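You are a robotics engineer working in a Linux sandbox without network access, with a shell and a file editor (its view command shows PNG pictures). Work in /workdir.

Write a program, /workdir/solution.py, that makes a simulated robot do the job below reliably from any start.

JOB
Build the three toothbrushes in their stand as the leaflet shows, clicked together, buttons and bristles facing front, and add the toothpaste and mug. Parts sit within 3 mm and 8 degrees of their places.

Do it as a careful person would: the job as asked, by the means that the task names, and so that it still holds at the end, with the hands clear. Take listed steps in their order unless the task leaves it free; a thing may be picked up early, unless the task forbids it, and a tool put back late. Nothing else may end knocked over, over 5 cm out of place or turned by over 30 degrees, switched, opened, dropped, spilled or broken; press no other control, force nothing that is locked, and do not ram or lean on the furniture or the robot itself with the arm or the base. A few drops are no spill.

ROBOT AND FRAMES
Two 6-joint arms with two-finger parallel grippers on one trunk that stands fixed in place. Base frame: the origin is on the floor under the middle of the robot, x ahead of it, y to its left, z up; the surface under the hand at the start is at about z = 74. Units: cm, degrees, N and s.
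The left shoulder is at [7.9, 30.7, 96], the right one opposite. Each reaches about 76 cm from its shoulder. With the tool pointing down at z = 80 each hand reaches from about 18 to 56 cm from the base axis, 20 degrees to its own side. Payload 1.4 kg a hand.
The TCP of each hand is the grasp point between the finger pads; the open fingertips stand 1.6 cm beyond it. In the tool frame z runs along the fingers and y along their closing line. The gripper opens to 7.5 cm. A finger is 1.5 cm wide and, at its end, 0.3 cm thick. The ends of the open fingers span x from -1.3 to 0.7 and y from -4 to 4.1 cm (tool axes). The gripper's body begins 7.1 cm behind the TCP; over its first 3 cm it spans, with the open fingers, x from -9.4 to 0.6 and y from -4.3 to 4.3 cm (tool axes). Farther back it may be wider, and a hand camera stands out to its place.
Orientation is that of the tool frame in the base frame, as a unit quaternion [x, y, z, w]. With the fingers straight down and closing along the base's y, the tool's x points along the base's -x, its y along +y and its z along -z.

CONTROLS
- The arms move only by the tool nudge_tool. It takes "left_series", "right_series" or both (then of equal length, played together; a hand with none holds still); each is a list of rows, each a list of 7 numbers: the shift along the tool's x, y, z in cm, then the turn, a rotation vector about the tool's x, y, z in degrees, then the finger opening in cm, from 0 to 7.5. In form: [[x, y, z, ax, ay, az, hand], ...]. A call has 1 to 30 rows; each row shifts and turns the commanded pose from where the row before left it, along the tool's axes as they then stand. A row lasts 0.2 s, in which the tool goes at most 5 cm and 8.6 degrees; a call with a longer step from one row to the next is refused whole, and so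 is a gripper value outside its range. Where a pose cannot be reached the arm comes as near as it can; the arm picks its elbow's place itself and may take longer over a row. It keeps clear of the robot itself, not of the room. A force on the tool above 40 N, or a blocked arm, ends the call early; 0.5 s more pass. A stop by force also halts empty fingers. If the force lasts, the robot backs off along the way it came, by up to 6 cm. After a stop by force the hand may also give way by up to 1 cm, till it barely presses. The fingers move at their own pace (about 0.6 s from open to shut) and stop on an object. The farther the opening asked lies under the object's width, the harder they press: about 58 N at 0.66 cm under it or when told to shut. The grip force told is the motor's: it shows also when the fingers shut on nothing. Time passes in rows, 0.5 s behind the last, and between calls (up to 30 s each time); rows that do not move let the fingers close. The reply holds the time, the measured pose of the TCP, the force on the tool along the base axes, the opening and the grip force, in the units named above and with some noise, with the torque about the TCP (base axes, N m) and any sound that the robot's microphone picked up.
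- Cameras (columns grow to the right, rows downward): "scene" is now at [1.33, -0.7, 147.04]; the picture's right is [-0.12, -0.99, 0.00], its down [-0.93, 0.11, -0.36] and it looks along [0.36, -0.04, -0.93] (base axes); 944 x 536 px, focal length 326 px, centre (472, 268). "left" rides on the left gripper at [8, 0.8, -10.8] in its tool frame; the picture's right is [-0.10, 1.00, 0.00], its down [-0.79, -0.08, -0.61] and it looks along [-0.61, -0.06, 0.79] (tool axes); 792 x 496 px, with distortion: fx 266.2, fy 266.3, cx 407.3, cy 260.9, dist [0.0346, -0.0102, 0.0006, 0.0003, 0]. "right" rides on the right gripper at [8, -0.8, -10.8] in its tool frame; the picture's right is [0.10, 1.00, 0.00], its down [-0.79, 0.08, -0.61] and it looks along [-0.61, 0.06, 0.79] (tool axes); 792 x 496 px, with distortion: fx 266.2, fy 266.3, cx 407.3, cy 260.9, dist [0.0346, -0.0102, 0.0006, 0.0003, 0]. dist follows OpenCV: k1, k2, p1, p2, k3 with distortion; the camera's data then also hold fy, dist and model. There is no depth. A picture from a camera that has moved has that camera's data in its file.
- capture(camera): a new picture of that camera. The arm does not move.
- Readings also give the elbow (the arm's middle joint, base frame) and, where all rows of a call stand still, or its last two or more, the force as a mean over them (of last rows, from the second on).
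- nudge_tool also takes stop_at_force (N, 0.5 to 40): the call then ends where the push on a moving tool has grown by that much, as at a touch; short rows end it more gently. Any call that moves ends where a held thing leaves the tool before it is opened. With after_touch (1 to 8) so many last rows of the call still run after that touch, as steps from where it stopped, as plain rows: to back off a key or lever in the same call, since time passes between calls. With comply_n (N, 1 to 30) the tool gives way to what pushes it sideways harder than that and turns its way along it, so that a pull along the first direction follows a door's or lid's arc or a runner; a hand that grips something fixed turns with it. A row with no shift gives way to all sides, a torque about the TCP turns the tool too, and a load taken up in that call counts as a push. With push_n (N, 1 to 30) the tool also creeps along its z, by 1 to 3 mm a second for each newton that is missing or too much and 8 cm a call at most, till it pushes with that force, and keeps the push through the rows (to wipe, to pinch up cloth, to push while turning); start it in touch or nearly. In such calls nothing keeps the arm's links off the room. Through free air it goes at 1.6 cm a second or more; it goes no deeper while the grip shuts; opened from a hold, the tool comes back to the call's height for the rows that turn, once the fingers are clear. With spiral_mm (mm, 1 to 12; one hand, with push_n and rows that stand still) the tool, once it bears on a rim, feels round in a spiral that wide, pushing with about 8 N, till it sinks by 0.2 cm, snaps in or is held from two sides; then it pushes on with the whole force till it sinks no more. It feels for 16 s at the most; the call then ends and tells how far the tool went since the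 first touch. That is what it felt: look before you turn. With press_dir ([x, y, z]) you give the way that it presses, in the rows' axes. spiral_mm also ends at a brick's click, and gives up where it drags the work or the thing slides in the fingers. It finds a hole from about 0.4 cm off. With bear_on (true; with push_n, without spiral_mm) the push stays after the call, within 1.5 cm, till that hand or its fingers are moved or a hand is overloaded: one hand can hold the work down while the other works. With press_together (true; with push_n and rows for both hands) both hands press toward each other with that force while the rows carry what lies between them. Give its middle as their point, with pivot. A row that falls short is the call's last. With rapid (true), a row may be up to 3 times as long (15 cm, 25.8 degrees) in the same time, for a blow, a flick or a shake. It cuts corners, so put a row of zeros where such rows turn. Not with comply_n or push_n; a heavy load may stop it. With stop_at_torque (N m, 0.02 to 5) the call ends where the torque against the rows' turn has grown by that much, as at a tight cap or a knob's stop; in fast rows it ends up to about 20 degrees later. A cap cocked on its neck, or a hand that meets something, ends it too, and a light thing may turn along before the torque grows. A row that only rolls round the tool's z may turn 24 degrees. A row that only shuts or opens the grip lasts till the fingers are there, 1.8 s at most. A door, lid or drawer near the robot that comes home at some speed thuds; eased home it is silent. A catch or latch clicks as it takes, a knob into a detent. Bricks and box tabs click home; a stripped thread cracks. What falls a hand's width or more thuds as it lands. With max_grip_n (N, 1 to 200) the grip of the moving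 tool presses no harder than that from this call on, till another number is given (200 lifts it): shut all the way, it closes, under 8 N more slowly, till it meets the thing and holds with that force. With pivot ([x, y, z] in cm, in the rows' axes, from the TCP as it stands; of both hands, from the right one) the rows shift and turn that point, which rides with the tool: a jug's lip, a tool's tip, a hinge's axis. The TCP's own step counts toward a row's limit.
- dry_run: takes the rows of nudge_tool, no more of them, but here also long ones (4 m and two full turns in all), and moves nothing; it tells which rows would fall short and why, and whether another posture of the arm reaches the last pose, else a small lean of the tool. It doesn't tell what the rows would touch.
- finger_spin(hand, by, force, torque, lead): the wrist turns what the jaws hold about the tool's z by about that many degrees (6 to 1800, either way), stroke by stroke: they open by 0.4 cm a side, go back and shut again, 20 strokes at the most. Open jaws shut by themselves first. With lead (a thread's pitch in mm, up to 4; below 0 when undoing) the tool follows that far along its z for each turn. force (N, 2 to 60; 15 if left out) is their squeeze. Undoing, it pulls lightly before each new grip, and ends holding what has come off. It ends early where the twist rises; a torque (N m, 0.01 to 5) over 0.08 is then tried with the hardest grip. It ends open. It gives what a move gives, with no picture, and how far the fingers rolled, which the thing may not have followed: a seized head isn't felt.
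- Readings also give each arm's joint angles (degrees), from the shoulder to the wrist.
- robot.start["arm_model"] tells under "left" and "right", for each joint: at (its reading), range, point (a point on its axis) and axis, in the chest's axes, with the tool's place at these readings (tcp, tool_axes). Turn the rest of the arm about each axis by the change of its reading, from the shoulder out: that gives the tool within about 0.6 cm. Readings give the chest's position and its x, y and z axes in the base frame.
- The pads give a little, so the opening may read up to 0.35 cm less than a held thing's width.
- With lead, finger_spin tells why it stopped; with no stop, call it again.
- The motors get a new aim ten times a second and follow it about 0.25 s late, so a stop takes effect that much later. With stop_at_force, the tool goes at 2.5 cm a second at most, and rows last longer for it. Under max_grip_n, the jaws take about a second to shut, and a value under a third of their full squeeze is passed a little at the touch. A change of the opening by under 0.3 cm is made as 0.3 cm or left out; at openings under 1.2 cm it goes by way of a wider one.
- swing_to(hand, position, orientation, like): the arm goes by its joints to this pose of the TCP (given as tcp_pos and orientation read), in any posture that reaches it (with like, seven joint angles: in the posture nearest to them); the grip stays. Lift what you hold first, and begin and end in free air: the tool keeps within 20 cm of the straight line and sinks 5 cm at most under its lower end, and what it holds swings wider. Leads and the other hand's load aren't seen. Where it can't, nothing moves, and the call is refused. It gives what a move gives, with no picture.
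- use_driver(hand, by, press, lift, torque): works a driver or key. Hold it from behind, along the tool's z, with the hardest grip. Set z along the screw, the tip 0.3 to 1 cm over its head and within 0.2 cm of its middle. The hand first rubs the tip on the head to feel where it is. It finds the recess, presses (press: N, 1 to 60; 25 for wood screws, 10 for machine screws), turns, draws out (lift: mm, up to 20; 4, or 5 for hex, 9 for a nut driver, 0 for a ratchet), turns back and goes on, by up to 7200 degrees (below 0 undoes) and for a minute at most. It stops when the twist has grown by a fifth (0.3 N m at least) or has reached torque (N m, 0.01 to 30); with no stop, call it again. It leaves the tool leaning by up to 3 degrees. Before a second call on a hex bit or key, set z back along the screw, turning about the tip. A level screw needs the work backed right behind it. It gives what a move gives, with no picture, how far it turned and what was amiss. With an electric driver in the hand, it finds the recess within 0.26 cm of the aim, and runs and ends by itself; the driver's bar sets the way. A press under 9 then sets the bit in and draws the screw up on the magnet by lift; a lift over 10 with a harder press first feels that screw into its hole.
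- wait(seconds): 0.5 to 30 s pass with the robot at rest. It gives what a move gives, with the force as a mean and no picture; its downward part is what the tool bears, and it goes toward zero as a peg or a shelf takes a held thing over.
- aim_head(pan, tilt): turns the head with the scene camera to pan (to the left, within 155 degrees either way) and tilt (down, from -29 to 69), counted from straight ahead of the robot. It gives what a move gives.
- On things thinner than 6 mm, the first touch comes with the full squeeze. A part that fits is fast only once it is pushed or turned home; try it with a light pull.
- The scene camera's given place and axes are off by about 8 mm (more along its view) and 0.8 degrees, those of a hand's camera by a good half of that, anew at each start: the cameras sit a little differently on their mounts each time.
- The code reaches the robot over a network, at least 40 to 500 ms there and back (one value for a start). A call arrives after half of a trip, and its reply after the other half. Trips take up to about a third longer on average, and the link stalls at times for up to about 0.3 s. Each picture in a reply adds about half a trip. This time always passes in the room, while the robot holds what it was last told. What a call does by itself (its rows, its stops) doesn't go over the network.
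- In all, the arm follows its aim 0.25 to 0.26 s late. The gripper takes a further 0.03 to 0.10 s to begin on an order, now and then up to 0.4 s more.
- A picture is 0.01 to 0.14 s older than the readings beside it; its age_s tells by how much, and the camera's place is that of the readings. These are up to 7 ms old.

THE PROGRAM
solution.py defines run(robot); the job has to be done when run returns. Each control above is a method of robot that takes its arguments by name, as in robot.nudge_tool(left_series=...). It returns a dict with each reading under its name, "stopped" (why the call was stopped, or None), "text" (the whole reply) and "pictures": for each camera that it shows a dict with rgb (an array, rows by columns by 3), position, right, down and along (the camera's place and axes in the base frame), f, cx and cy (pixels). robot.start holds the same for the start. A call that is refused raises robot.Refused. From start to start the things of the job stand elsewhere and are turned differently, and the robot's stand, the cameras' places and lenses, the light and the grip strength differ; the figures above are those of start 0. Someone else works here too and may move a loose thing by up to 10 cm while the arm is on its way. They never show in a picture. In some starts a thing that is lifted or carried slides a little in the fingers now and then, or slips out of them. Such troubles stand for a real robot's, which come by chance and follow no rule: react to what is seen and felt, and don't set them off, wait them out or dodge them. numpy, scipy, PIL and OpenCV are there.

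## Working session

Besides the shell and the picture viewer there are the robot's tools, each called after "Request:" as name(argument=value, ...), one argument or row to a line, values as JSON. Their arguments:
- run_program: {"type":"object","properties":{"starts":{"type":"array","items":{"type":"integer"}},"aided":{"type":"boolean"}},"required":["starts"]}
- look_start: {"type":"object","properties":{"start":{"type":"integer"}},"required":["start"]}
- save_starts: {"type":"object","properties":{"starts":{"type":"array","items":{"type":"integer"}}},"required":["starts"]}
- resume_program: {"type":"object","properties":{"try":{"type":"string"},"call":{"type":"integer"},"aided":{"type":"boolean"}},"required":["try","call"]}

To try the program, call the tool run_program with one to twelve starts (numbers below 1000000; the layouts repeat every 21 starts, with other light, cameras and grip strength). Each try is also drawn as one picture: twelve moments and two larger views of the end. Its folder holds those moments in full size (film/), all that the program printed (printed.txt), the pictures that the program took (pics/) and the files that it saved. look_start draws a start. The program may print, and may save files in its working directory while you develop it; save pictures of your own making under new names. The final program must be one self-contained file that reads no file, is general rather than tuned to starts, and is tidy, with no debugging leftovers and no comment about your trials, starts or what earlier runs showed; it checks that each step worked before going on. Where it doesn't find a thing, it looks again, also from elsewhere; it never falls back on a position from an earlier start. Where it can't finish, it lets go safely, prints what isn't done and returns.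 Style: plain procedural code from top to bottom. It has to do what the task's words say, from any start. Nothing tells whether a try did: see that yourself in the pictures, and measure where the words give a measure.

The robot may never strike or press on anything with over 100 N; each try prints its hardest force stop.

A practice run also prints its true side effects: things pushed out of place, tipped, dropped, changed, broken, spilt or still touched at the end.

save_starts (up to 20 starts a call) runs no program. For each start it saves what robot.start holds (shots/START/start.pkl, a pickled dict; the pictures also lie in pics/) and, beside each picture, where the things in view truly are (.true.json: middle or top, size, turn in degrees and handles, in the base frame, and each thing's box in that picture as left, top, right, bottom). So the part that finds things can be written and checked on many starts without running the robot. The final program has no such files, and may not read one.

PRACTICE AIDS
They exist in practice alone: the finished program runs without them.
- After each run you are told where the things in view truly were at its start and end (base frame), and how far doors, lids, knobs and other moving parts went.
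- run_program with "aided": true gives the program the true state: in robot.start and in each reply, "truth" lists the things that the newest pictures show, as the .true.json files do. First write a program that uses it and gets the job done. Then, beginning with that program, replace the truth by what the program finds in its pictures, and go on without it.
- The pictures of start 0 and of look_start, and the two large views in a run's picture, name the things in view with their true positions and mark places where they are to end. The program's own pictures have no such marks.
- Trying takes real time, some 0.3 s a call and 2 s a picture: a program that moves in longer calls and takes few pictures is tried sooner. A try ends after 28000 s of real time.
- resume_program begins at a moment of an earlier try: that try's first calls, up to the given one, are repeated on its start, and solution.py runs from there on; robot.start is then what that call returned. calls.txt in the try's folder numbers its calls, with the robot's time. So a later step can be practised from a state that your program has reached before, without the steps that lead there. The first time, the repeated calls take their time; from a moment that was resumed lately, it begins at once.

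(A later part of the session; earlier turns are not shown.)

View /workdir/dev/a.png

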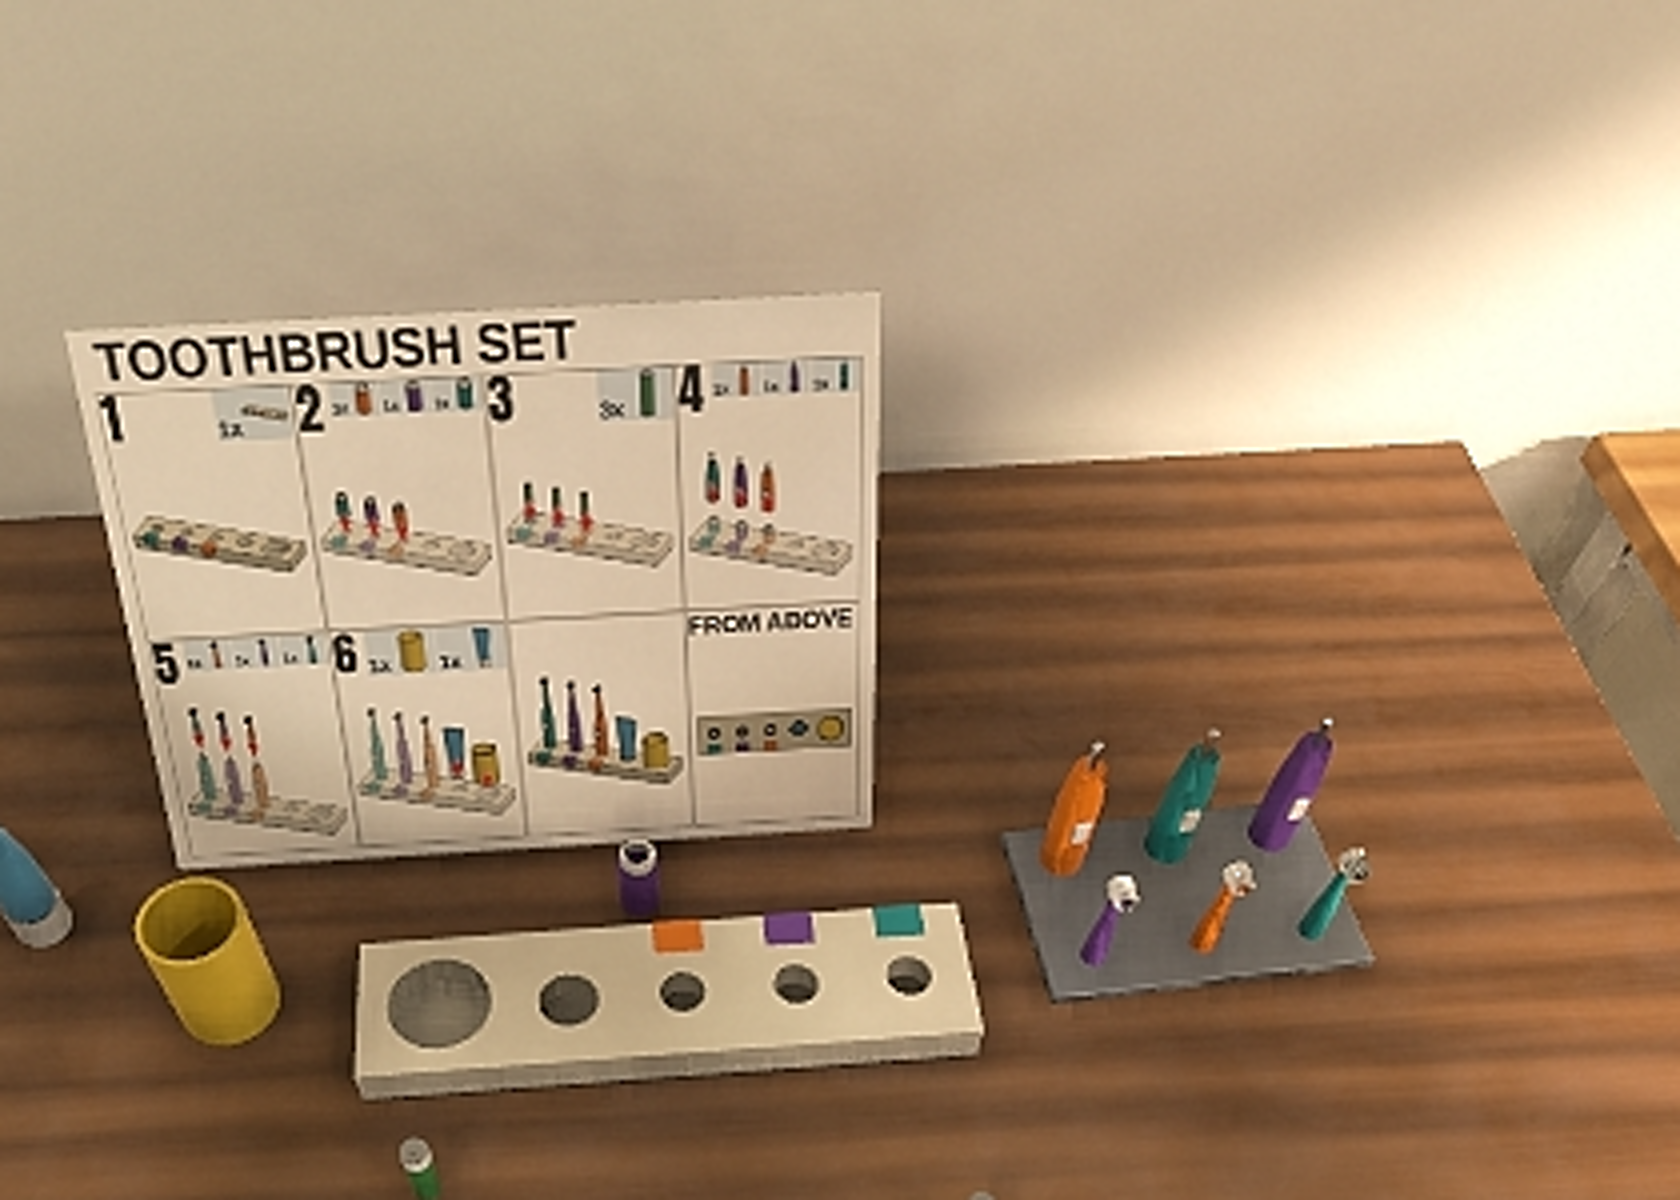

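```bash
cd /workdir; cat > dev/kin.py <<'E'
import numpy as np,pickle
from scipy.spatial.transform import Rotation as Rot
def fk(m,q):
    R=np.eye(3);t=np.zeros(3);pts=[];ax=[]
    for i in range(7):
        a=np.array(m['axis'][i]);p=np.array(m['point'][i])
        pts.append(R@p+t);ax.append(R@a)
        if not a.any(): continue
        r=Rot.from_rotvec(a/np.linalg.norm(a)*np.radians(q[i]-m['at'][i])).as_matrix()
        t=t+R@(p-r@p);R=R@r
    return R@np.array(m['tcp'])+t+[0,0,96],R@np.array(m['tool_axes']).T,np.array(pts)+[0,0,96],np.array(ax)
if __name__=='__main__':
  np.set_printoptions(precision=3,suppress=True)
  for s in (0,1,7):
    d=pickle.load(open(f'shots/{s}/start.pkl','rb'))
    for h in('left','right'):
        m=d['arm_model'][h]
        p,R,pts,ax=fk(m,[0,0,0,90,90,90,0])
        print(h,p,R.ravel(),'\n',pts.ravel(),'\n',ax.ravel())
        for c in (h,):
            pic=d['pictures'][c];Rt=Rot.from_quat(d[h+'_orientation']).as_matrix()
            print('cam',Rt.T@(pic['position']-d[h+'_tcp_pos']),Rt.T@pic['right'],Rt.T@pic['down'],Rt.T@pic['along'],pic['cx'],pic['cy'],pic['dist'])
E
python3 dev/kin.py
```

```text
left [ 28.101  29.994 104.372] [-1.  0.  0.  0.  1. -0. -0. -0. -1.] 
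 [  6.     30.     91.91    8.004  29.997  96.      8.004  29.997  96.
   7.998  29.996 122.396  32.497  29.998 128.406  36.452  30.001 121.004
  32.5    29.999 117.475] 
 [ 0.  0. -1.  0.  1.  0.  0.  0.  0.  0.  1. -0.  0.  1. -0.  1. -0.  0.
 -0.  0.  1.]
cam [  8.033   0.791 -10.899] [-0.097  0.995 -0.   ] [-0.787 -0.077 -0.612] [-0.609 -0.059  0.791] 407.3 260.9 [ 0.035 -0.01   0.001  0.     0.   ]
right [ 28.102 -30.002 104.376] [-1. -0.  0. -0.  1. -0. -0. -0. -1.] 
 [  6.    -30.     91.91    7.994 -29.997  96.      7.994 -29.997  96.
   7.993 -29.998 122.4    32.499 -30.001 128.4    36.443 -30.002 121.002
  32.501 -30.002 117.469] 
 [ 0.  0.  1. -0.  1.  0.  0.  0.  0. -0.  1. -0. -0.  1.  0. -1. -0. -0.
  0. -0. -1.]
cam [  8.054  -0.767 -10.778] [ 0.099  0.995 -0.001] [-0.786  0.078 -0.613] [-0.61   0.062  0.79 ] 407.3 260.9 [ 0.035 -0.01   0.001  0.     0.   ]
left [ 28.101  30.003 104.373] [-1. -0.  0. -0.  1. -0. -0. -0. -1.] 
 [  6.     30.     91.91    7.997  29.996  96.      7.997  29.996  96.
   8.005  29.998 122.405  32.5    30.004 128.4    36.448  29.997 121.004
  32.497  30.    117.469] 
 [ 0.  0. -1. -0.  1.  0.  0.  0.  0. -0.  1.  0. -0.  1. -0.  1.  0.  0.
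 -0.  0.  1.]
cam [  8.003   0.815 -10.892] [-0.098  0.995  0.001] [-0.788 -0.077 -0.61 ] [-0.607 -0.061  0.792] 407.3 260.9 [ 0.035 -0.01   0.001  0.     0.   ]
right [ 28.098 -30.004 104.371] [-1.  0.  0.  0.  1.  0. -0.  0. -1.] 
 [  6.    -30.     91.91    8.002 -30.001  96.      8.002 -30.001  96.
   7.996 -29.993 122.401  32.496 -29.996 128.4    36.451 -30.005 120.998
  32.502 -30.002 117.47 ] 
 [ 0.  0.  1.  0.  1.  0.  0.  0.  0.  0.  1. -0.  0.  1.  0. -1.  0. -0.
  0.  0. -1.]
cam [  8.013  -0.727 -10.81 ] [ 0.097  0.995 -0.   ] [-0.787  0.076 -0.612] [-0.609  0.059  0.791] 407.3 260.9 [ 0.035 -0.01   0.001  0.     0.   ]
left [ 28.103  30.    104.369] [-1. -0. -0. -0.  1. -0.  0. -0. -1.] 
 [  6.     30.     91.91    7.998  30.002  96.      7.998  30.002  96.
   8.005  30.    122.404  32.503  30.    128.398  36.452  30.002 120.997
  32.5    30.005 117.466] 
 [ 0.  0. -1. -0.  1.  0.  0.  0.  0. -0.  1.  0. -0.  1. -0.  1.  0. -0.
  0.  0.  1.]
cam [  7.907   0.826 -10.93 ] [-0.097  0.995 -0.   ] [-0.787 -0.077 -0.613] [-0.61  -0.059  0.79 ] 407.3 260.9 [ 0.035 -0.01   0.001  0.     0.   ]
right [ 28.095 -30.005 104.374] [-1. -0.  0. -0.  1.  0. -0.  0. -1.] 
 [  6.    -30.     91.91    7.995 -29.999  96.      7.995 -29.999  96.
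   8.004 -30.002 122.402  32.496 -30.001 128.402  36.45  -30.004 121.
  32.501 -30.006 117.472] 
 [ 0.  0.  1.  0.  1.  0.  0.  0.  0.  0.  1.  0.  0.  1.  0. -1.  0.  0.
  0.  0. -1.]
cam [  7.908  -0.75  -10.786] [0.099 0.995 0.003] [-0.786  0.08  -0.614] [-0.611  0.059  0.79 ] 407.3 260.9 [ 0.035 -0.01   0.001  0.     0.   ]
```

```bash
cd /workdir; cat > solution.py <<'E'
import numpy as np, pickle, os, sys, time
from scipy.spatial.transform import Rotation as Rot
def ori(yaw,pitch):
    return Rot.from_euler('z',yaw,degrees=True).as_matrix()@Rot.from_euler('y',-pitch,degrees=True).as_matrix()@np.diag([-1.,1,-1])
def run(robot):
    np.set_printoptions(precision=3,suppress=True,linewidth=200)
    print(os.getcwd(), os.path.exists('/workdir/dev/kin.py'), sys.version, os.cpu_count())
    print([a for a in dir(robot) if not a.startswith('_')])
    S=robot.start
    cmd={h:[np.array(S[h+'_tcp_pos']),Rot.from_quat(S[h+'_orientation']).as_matrix()] for h in('left','right')}
    grip={'left':7.5,'right':7.5}
    log=[]
    def move(h,p,R,g=None,step=4.0,**kw):
        p=np.array(p,float);p0,R0=cmd[h]
        if g is not None: grip[h]=g
        rv=Rot.from_matrix(R0.T@R).as_rotvec()
        n=int(max(1,np.ceil(np.linalg.norm(p-p0)/step),np.ceil(np.degrees(np.linalg.norm(rv))/8)))
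        rows=[];Rc=R0
        for i in range(n):
            rows.append([*(Rc.T@(p-p0)/n),*np.degrees(rv/n),grip[h]]);Rc=Rc@Rot.from_rotvec(rv/n).as_matrix()
        r=robot.nudge_tool(**{h+'_series':[[float(x) for x in a] for a in rows]},**kw)
        cmd[h]=[p,R]
        Rm=Rot.from_quat(r[h+'_orientation']).as_matrix()
        print(h,'t',r['t'],'cmd',p,'err',np.array(r[h+'_tcp_pos'])-p,np.degrees(Rot.from_matrix(Rm@R.T).as_rotvec()),'F',r[h+'_wrist_force'],r['stopped'],list(r['pictures']))
        return r
    def cap(c):
        r=robot.capture(camera=c);log.append(r);return r
    r=move('left',[35,25,100],ori(0,0));print(r['text']);print(r.keys())
    r=cap('left');print(r['text']);print(r.keys())
    for i in range(8): move('left',[35+0.1*(i+1),25,100],ori(0,0))
    for i in range(8): move('left',[35.8-0.2*(i+1),25,100],ori(0,0))
    for i in range(5): move('left',[34.2,25+0.2*(i+1),100],ori(0,0))
    for i in range(5): move('left',[34.2,26,100+0.2*(i+1)],ori(0,0))
    for i in range(2): move('left',[34.2,26,101],ori(0,0))
    move('left',[55,14,100],ori(-5,45));cap('left')
    move('left',[64,12,95],ori(-10,45));cap('left')
    move('left',[45,14,100],ori(-10,20));cap('left')
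    move('left',[40,25,100],ori(0,0),g=0);cap('left')
    move('left',[40,25,100],ori(0,0),g=2.4);cap('left')
    move('left',[43,30,88],ori(0,0),g=7.5);cap('left')
    move('left',[43,30,100],ori(0,0),g=7.5)
    move('right',[35,-42,95],ori(0,0));cap('right')
    move('right',[38,-42,87],ori(-10,20));cap('right')
    move('right',[35,-42,98],ori(0,0))
    move('right',[44,-15,98],ori(20,0));cap('right')
    move('right',[46,-14,84],ori(20,0));cap('right')
    move('right',[46,-14,84],ori(-40,0));cap('right')
    move('right',[44,-15,98],ori(20,0))
    r=robot.dry_run(right_series=[[0,0,0,0,0,0,7.5],[-40,0,0,0,0,0,7.5]]);print(r)
    r=robot.aim_head(pan=0,tilt=55);print(r['text'],list(r['pictures']))
    cap('scene')
    pickle.dump(log,open('log.pkl','wb'))
E
```

```text
(no output)
```

Request:
run_program(
  starts=[0],
  aided=true,
)

```text
start 0: the program ran to its end; ended at 51 s after 58 calls; force stops 0; side effects: none; picture: runs/004_start0/film.png
truly, at the start (base frame, cm): toothbrush stand middle [44.7, -14.9, 75.4], turned -151.0 degrees; battery sleeve middle [54.1, 36.6, 76.4], turned 113.0 degrees; toothbrush battery middle [58.0, 9.4, 76.5], turned 178.0 degrees; battery sleeve middle [47.0, 29.5, 76.4], turned 59.0 degrees; toothbrush battery middle [61.4, 14.2, 76.5], turned -67.0 degrees; battery sleeve middle [46.4, 5.1, 76.4], turned -149.0 degrees; toothbrush battery middle [43.2, 10.4, 76.5], turned 29.0 degrees; toothpaste tube middle [45.3, 41.0, 80.3], turned 30.0 degrees; tooth mug middle [54.7, 3.1, 78.2], turned -157.0 degrees; motor unit middle [49.9, -43.6, 80.0], turned -101.0 degrees; brush head middle [41.6, -48.7, 78.5], turned -101.0 degrees; motor unit middle [48.7, -50.0, 80.0], turned -101.0 degrees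; brush head middle [44.1, -35.9, 78.5], turned -101.0 degrees; motor unit middle [51.1, -37.2, 80.0], turned -101.0 degrees; brush head middle [42.9, -42.3, 78.5], turned -101.0 degrees; peg board middle [46.5, -43.0, 75.3], turned -101.0 degrees
truly, at the end (base frame, cm): toothbrush stand middle [44.7, -14.9, 75.4], turned -151.0 degrees; battery sleeve middle [54.1, 36.6, 76.4], turned 113.0 degrees; toothbrush battery middle [58.0, 9.4, 76.5], turned 178.0 degrees; battery sleeve middle [47.0, 29.5, 76.4], turned 59.0 degrees; toothbrush battery middle [61.4, 14.2, 76.5], turned -67.0 degrees; battery sleeve middle [46.4, 5.1, 76.4], turned -149.0 degrees; toothbrush battery middle [43.2, 10.4, 76.5], turned 29.0 degrees; toothpaste tube middle [45.3, 41.0, 80.3], turned 30.0 degrees; tooth mug middle [54.7, 3.1, 78.2], turned -157.0 degrees; motor unit middle [49.9, -43.6, 80.0], turned -101.0 degrees; motor unit middle [48.7, -50.0, 80.0], turned -101.0 degrees; brush head middle [44.1, -35.9, 78.5], turned -101.0 degrees; motor unit middle [51.1, -37.2, 80.0], turned -101.0 degrees; brush head middle [42.9, -42.3, 78.5], turned -101.0 degrees; peg board middle [46.5, -43.0, 75.3], turned -101.0 degrees; cell block middle [31.0, 7.0, 74.9], turned -90.0 degrees
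0]}, {'name': 'battery sleeve', 'centre': [47.0, 29.5, 76.4], 'size': [2.4, 2.4, 4.8], 'yaw': 59.0, 'tilt': 0, 'foot_top_z': [74.0, 78.8]}, {'name': 'toothbrush battery', 'centre': [61.4, 14.2, 76.5], 'size': [1.4, 1.4, 5.0], 'yaw': -67.0, 'tilt': 0, 'foot_top_z': [74.0, 79.0]}, {'name': 'battery sleeve', 'centre': [46.4, 5.1, 76.4], 'size': [2.4, 2.4, 4.8], 'yaw': -149.0, 'tilt': 0, 'foot_top_z': [74.0, 78.8]}, {'name': 'toothbrush battery', 'centre': [43.2, 10.4, 76.5], 'size': [1.4, 1.4, 5.0], 'yaw': 29.0, 'tilt': 0, 'foot_top_z': [74.0, 79.0]}, {'name': 'toothpaste tube', 'centre': [45.3, 41.0, 80.3], 'size': [4.8, 3.2, 12.6], 'yaw': 30.0, 'tilt': 0, 'foot_top_z': [74.0, 86.6]}, {'name': 'tooth mug', 'centre': [54.7, 3.1, 78.2], 'size': [5.6, 5.6, 8.5], 'yaw': -157.0, 'tilt': 0, 'foot_top_z': [74.0, 82.5]}, {'name': 'motor unit', 'centre': [49.9, -43.6, 80.0], 'size': [2.5, 2.5, 10.4], 'yaw': -101.0, 'tilt': 0, 'foot_top_z': [74.8, 85.2]}, {'name': 'brush head', 'centre': [41.6, -48.7, 78.5], 'size': [1.4, 1.8, 7.5], 'yaw': -101.0, 'tilt': 0, 'foot_top_z': [74.8, 82.3]}, {'name': 'motor unit', 'centre': [48.7, -50.0, 80.0], 'size': [2.5, 2.5, 10.4], 'yaw': -101.0, 'tilt': 0, 'foot_top_z': [74.8, 85.2]}, {'name': 'brush head', 'centre': [44.1, -35.9, 78.5], 'size': [1.4, 1.8, 7.5], 'yaw': -101.0, 'tilt': 0, 'foot_top_z': [74.8, 82.3]}, {'name': 'motor unit', 'centre': [51.1, -37.2, 80.0], 'size': [2.5, 2.5, 10.4], 'yaw': -101.0, 'tilt': 0, 'foot_top_z': [74.8, 85.2]}, {'name': 'brush head', 'centre': [42.9, -42.3, 78.5], 'size': [1.4, 1.8, 7.5], 'yaw': -101.0, 'tilt': 0, 'foot_top_z': [74.8, 82.3]}, {'name': 'peg board', 'centre': [46.5, -43.0, 75.3], 'size': [19.0, 12.0, 2.6], 'yaw': -101.0, 'tilt': 0, 'foot_top_z': [74.0, 76.6]}], 'pictures': {}}
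t: 51.1
left_tcp_pos: [43.24, 29.91, 98.82]
left_orientation: [-0.001, 1.0, 0.0, 0.001]
left_wrist_force: [-1.2, -0.8, -0.8]
left_torque: [0.0, -0.02, -0.04]
left_grip_width: 7.47
left_grip_force: 0.1
left_joint angles: [0.1, 34.3, 0.0, 57.9, 87.7, 90.0, 0.2]
left_elbow: [22.91, 30.0, 117.8]
right_tcp_pos: [42.77, -18.41, 97.69]
right_orientation: [-0.15, 0.989, 0.0, 0.0]
right_wrist_force: [0.2, 0.3, -0.1]
right_torque: [0.01, -0.03, -0.03]
right_grip_width: 7.5
right_grip_force: 0.1
right_joint angles: [17.5, 38.0, 0.0, 54.6, 87.4, 90.0, 0.1]
right_elbow: [23.39, -24.5, 116.79]
chest position: [-0.0, -0.0, 96.01]
chest axes: [[1.0, 0.0, 0.0], [0.0, 1.0, 0.0], [0.0, 0.0, 1.0]]
head pan, tilt: [0.0, 54.9] []
```

```bash
cd /workdir; ls runs/004_start0 runs/004_start0/pics | head -70; cut -c1-260 runs/004_start0/printed.txt | grep -v -E "^(left_|right_|chest|head)" | head -70; head -5 runs/004_start0/calls.txt
```

```text
runs/004_start0:
calls.txt
film
film.png
log.pkl
pics
printed.txt
solution.py

runs/004_start0/pics:
000_left.json
000_left.png
000_right.json
000_right.png
000_scene.json
000_scene.png
002_left.json
002_left.png
036_left.json
036_left.png
039_left.json
039_left.png
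041_left.json
041_left.png
043_left.json
043_left.png
045_left.json
045_left.png
048_left.json
048_left.png
051_right.json
051_right.png
054_right.json
054_right.png
057_right.json
057_right.png
060_right.json
060_right.png
062_right.json
062_right.png
067_scene.json
067_scene.png
/workdir/runs/004_start0 True 3.13.15 (main, Aug  5 2026, 12:25:43) [GCC 15.3.0] 2
['Refused', 'start']
left t 1.6 cmd [ 35.  25. 100.] err [-0.07  0.17  0.22] [ 0.115 -0.344 -0.229] F [-2.2, 0.7, -1.2] None []
t: 1.6
left joints allow a turn about the tool's z of: [130.0, -110.0]
dict_keys(['stopped', 'text', 't', 'left_tcp_pos', 'left_orientation', 'left_wrist_force', 'left_torque', 'left_grip_width', 'left_grip_force', 'left_joint angles', 'left_elbow', 'right_tcp_pos', 'right_orientation', 'right_wrist_force', 'right_torque', 'right
taken
dict_keys(['stopped', 'text', 'taken', 'truth', 'pictures'])
left t 2.6 cmd [ 35.1  25.  100. ] err [0.01 0.16 0.19] [ 0.115 -0.458 -0.229] F [-2.4, 0.6, -0.7] None []
left t 3.4 cmd [ 35.2  25.  100. ] err [-0.08  0.17  0.19] [ 0.115 -0.458 -0.229] F [-0.9, 0.3, -0.1] None []
left t 4.2 cmd [ 35.3  25.  100. ] err [0.   0.16 0.17] [ 0.115 -0.458 -0.229] F [-0.6, 0.1, -1.0] None []
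left t 5.1 cmd [ 35.4  25.  100. ] err [-0.04  0.19  0.09] [ 0.115 -0.344 -0.115] F [-1.0, 0.0, 0.4] None []
left t 5.9 cmd [ 35.5  25.  100. ] err [-0.01  0.11  0.12] [ 0.115 -0.344 -0.229] F [-0.1, 0.3, -0.4] None []
left t 6.7 cmd [ 35.6  25.  100. ] err [-0.05  0.11  0.1 ] [ 0.115 -0.344 -0.229] F [-0.1, -0.3, 0.5] None []
left t 7.5 cmd [ 35.7  25.  100. ] err [0.02 0.11 0.08] [ 0.115 -0.344 -0.229] F [-0.7, 1.0, -0.4] None []
left t 8.3 cmd [ 35.8  25.  100. ] err [0.06 0.13 0.02] [ 0.115 -0.344 -0.115] F [-0.3, 0.0, -0.2] None []
left t 9.2 cmd [ 35.6  25.  100. ] err [0.2  0.12 0.04] [ 0.115 -0.229 -0.115] F [-0.8, 0.0, -0.4] None []
left t 10.0 cmd [ 35.4  25.  100. ] err [ 0.16  0.08 -0.11] [ 0.229  0.115 -0.115] F [0.5, 0.6, 0.9] None []
left t 10.8 cmd [ 35.2  25.  100. ] err [ 0.09  0.11 -0.1 ] [ 0.229  0.229 -0.115] F [0.2, -0.9, -0.1] None []
left t 11.6 cmd [ 35.  25. 100.] err [ 0.03  0.22 -0.18] [0.229 0.344 0.   ] F [1.0, 0.3, 0.4] None []
left t 12.4 cmd [ 34.8  25.  100. ] err [ 0.    0.08 -0.18] [ 0.229  0.458 -0.229] F [1.6, 0.6, 0.0] None []
left t 13.3 cmd [ 34.6  25.  100. ] err [-0.01  0.13 -0.13] [ 0.229  0.458 -0.115] F [1.1, 0.3, 0.6] None []
left t 14.1 cmd [ 34.4  25.  100. ] err [ 0.04  0.11 -0.11] [ 0.229  0.573 -0.115] F [-0.1, 1.2, 0.2] None []
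left t 14.9 cmd [ 34.2  25.  100. ] err [ 0.06  0.05 -0.08] [ 0.229  0.573 -0.229] F [1.4, -0.4, 0.6] None []
left t 15.7 cmd [ 34.2  25.2 100. ] err [ 0.02 -0.07 -0.08] [ 0.229  0.573 -0.115] F [1.2, 0.2, 1.2] None []
left t 16.6 cmd [ 34.2  25.4 100. ] err [ 0.07 -0.07 -0.06] [0.229 0.344 0.   ] F [0.2, 0.0, 1.0] None []
left t 17.4 cmd [ 34.2  25.6 100. ] err [ 0.1  -0.06 -0.05] [0.229 0.344 0.   ] F [0.1, -0.3, -0.2] None []
left t 18.2 cmd [ 34.2  25.8 100. ] err [ 0.12 -0.11 -0.06] [0.229 0.344 0.   ] F [1.6, -1.0, -0.5] None []
left t 19.0 cmd [ 34.2  26.  100. ] err [ 0.03 -0.07 -0.14] [0.229 0.344 0.   ] F [-0.4, -0.2, 0.1] None []
left t 19.8 cmd [ 34.2  26.  100.2] err [-0.02 -0.09 -0.32] [0.229 0.458 0.   ] F [-1.5, 0.3, -1.1] None []
left t 20.6 cmd [ 34.2  26.  100.4] err [-0.03 -0.09 -0.34] [0.229 0.344 0.   ] F [-0.5, 0.2, -1.5] None []
left t 21.5 cmd [ 34.2  26.  100.6] err [-0.02 -0.01 -0.37] [0.229 0.344 0.   ] F [-1.4, -1.0, -0.6] None []
left t 22.3 cmd [ 34.2  26.  100.8] err [-0.04 -0.01 -0.24] [0.229 0.229 0.   ] F [-0.4, 0.5, 0.0] None []
left t 23.1 cmd [ 34.2  26.  101. ] err [-0.03 -0.01 -0.29] [0.229 0.115 0.   ] F [0.0, 1.0, 0.1] None []
left t 23.9 cmd [ 34.2  26.  101. ] err [-0.02 -0.01 -0.29] [0.229 0.115 0.   ] F [0.0, -0.1, -0.5] None []
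left t 24.8 cmd [ 34.2  26.  101. ] err [-0.02 -0.01 -0.29] [0.229 0.115 0.   ] F [0.5, -0.4, -0.9] None []
left t 26.9 cmd [ 55.  14. 100.] err [-0.06  0.12  0.06] [-0.328  0.41   0.14 ] F [2.1, -1.1, 0.8] None []
left t 28.3 cmd [64. 12. 95.] err [-0.37 -0.17  0.09] [-0.187 -0.082  0.237] F [-5.3, 3.2, -1.5] None []
left t 30.1 cmd [ 45.  14. 100.] err [0.11 0.2  0.37] [ 0.109 -0.485 -0.112] F [1.2, -0.6, 1.0] None []
left t 31.7 cmd [ 40.  25. 100.] err [0.01 0.16 0.03] [ 0.    -0.344  0.   ] F [-3.6, 0.6, -1.9] None []
left t 33.3 cmd [ 40.  25. 100.] err [0.04 0.13 0.03] [ 0.    -0.344  0.   ] F [-1.0, -0.3, -0.7] None []
left t 34.9 cmd [43. 30. 88.] err [ 0.41 -0.06  0.19] [-0.115  0.     0.115] F [-0.5, 0.0, -0.1] None []
left t 36.3 cmd [ 43.  30. 100.] err [ 0.18 -0.09 -1.25] [0.    0.229 0.115] F [-2.7, 1.1, -2.2] None []
right t 37.9 cmd [ 35. -42.  95.] err [-0.51 -0.03  0.08] [0.229 0.229 0.115] F [-2.3, 0.8, -1.5] None []
right t 39.6 cmd [ 38. -42.  87.] err [-0.04 -0.05 -0.18] [-0.387  0.391  0.49 ] F [2.4, -1.2, -0.4] None []
right t 41.0 cmd [ 35. -42.  98.] err [ 0.16  0.17 -0.26] [ 0.458 -0.344 -0.458] F [-2.7, 0.6, -1.5] None []
right t 43.2 cmd [ 44. -15.  98.] err [-1.18 -2.95 -0.04] [ 0.385 -0.863 -2.055] F [-3.2, -2.3, -2.2] None []
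right t 44.8 cmd [ 46. -14.  84.] err [-1.24 -3.04 -0.01] [ 0.325 -0.525 -2.281] F [-3.2, -0.2, 0.7] None []
right t 47.2 cmd [ 46. -14.  84.] err [-1.33 -3.12 -0.34] [ 0.01   0.362 -2.198] F [1.8, 0.1, -0.1] None []
right t 49.7 cmd [ 44. -15.  98.] err [-1.21 -3.43 -0.28] [-0.093 -0.133 -2.752] F [4.0, 0.2, 1.4] None []
{'stopped': None, 'text': 'right hand would fall short: row 2 (row 2: joint 4 at its end (1 is at the shoulder); short by 39.7 cm and 0.0 degrees; no clear posture reaches the last pose from here)', 'right hand would fall short': 'row 2 (row 2: joint 4 at its 
t: 51.1
1 1.6 s nudge_tool
2 1.8 s capture
3 2.6 s nudge_tool
4 3.4 s nudge_tool
5 4.2 s nudge_tool
```

```bash
cd /workdir; cat > dev/m.py <<'E'
import sys,cv2,numpy as np
# usage: m.py out cols scale files...
out,cols,sc=sys.argv[1],int(sys.argv[2]),float(sys.argv[3])
ims=[]
for f in sys.argv[4:]:
    crop=None
    if ':' in f: f,c=f.split(':');crop=[int(x) for x in c.split(',')]
    im=cv2.imread(f)
    if crop: im=im[crop[1]:crop[3],crop[0]:crop[2]]
    im=cv2.resize(im,None,fx=sc,fy=sc,interpolation=cv2.INTER_CUBIC if sc>1 else cv2.INTER_AREA)
    cv2.putText(im,f.split('/')[-1][:-4],(4,14),0,0.5,(0,0,255),1);ims.append(im)
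H=max(i.shape[0] for i in ims);W=max(i.shape[1] for i in ims)
ims=[np.pad(i,((0,H-i.shape[0]),(0,W-i.shape[1]),(0,0))) for i in ims]
while len(ims)%cols: ims.append(np.zeros_like(ims[0]))
cv2.imwrite(out,np.vstack([np.hstack(ims[i:i+cols]) for i in range(0,len(ims),cols)]))
E
cd runs/004_start0/pics; python3 ../../../dev/m.py /workdir/dev/a.png 2 1 039_left.png 041_left.png 043_left.png 048_left.png 051_right.png 054_right.png 060_right.png 062_right.png;  python3 ../../../dev/m.py /workdir/dev/b.png 1 3 039_left.png:130,130,700,496; grep -n "fall short" ../printed.txt | cut -c1-600
```

```text
70:{'stopped': None, 'text': 'right hand would fall short: row 2 (row 2: joint 4 at its end (1 is at the shoulder); short by 39.7 cm and 0.0 degrees; no clear posture reaches the last pose from here)', 'right hand would fall short': 'row 2 (row 2: joint 4 at its end (1 is at the shoulder); short by 39.7 cm and 0.0 degrees; no clear posture reaches the last pose from here)', 'truth': [{'name': 'toothbrush stand', 'centre': [44.7, -14.9, 75.4], 'size': [34.0, 8.5, 2.8], 'yaw': -151.0, 'tilt': 0, 'foot_top_z': [74.0, 76.8]}, {'name': 'battery sleeve', 'centre': [54.1, 36.6, 76.4], 'size': [2.4, 2
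```

View /workdir/dev/a.png

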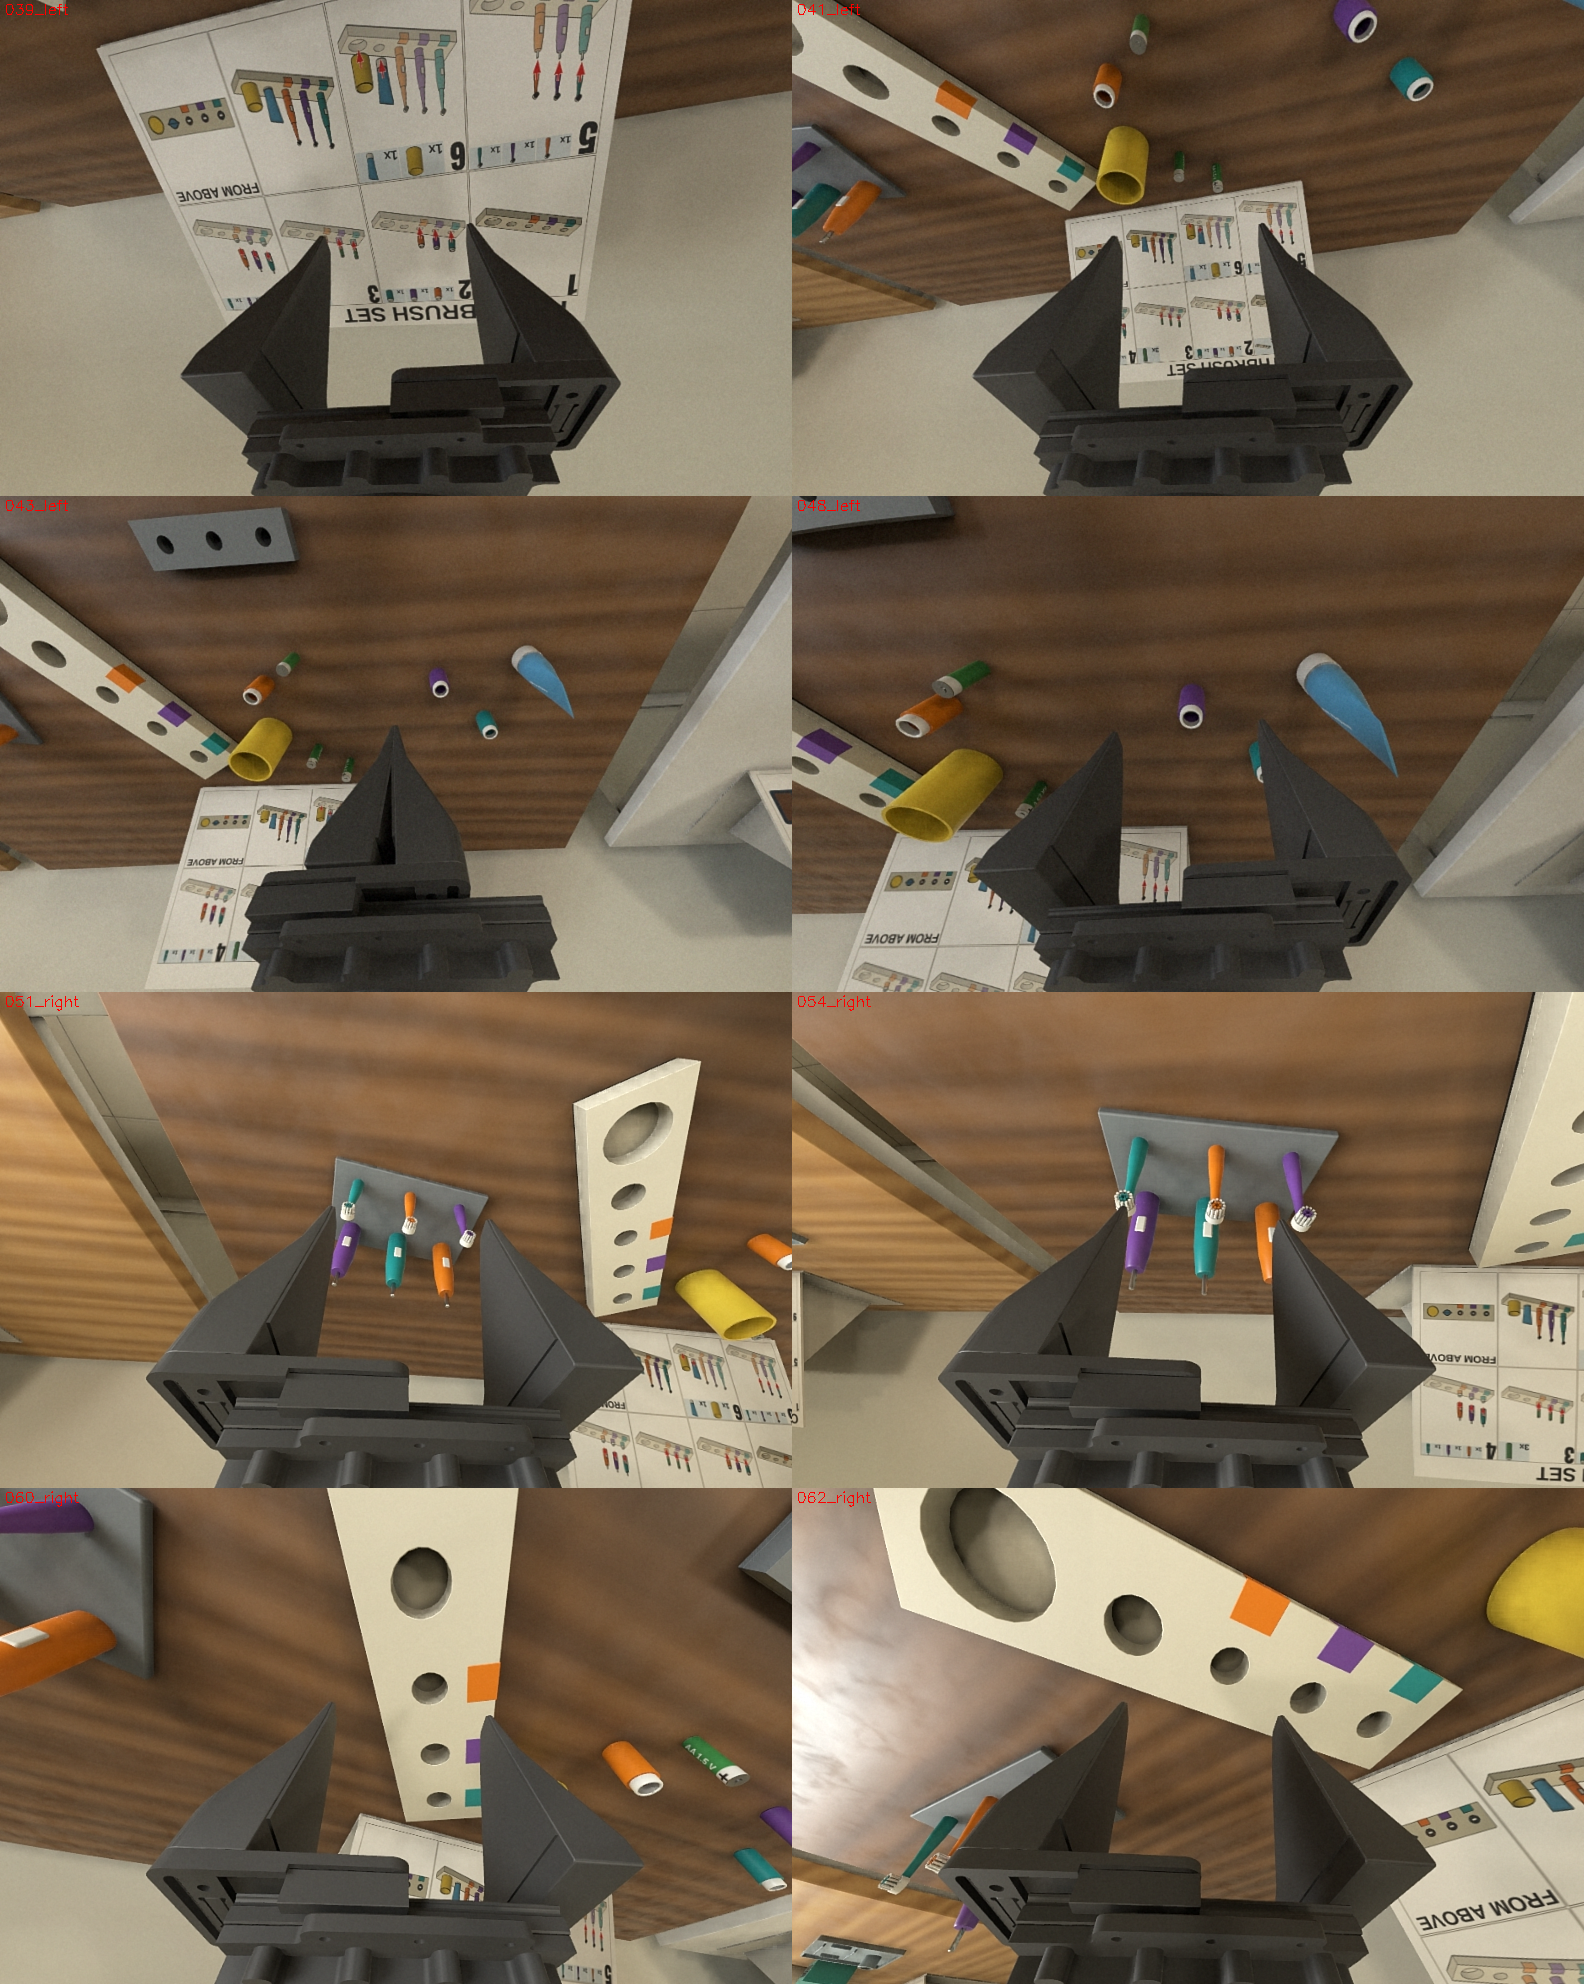

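```bash
cd /workdir; python3 - <<'E'
import cv2,numpy as np
im=cv2.imread('runs/004_start0/pics/039_left.png')[0:300,100:650][::-1,::-1]
cv2.imwrite('dev/a.png',cv2.resize(im,None,fx=3,fy=3,interpolation=cv2.INTER_CUBIC))
E
```

```text
(no output)
```

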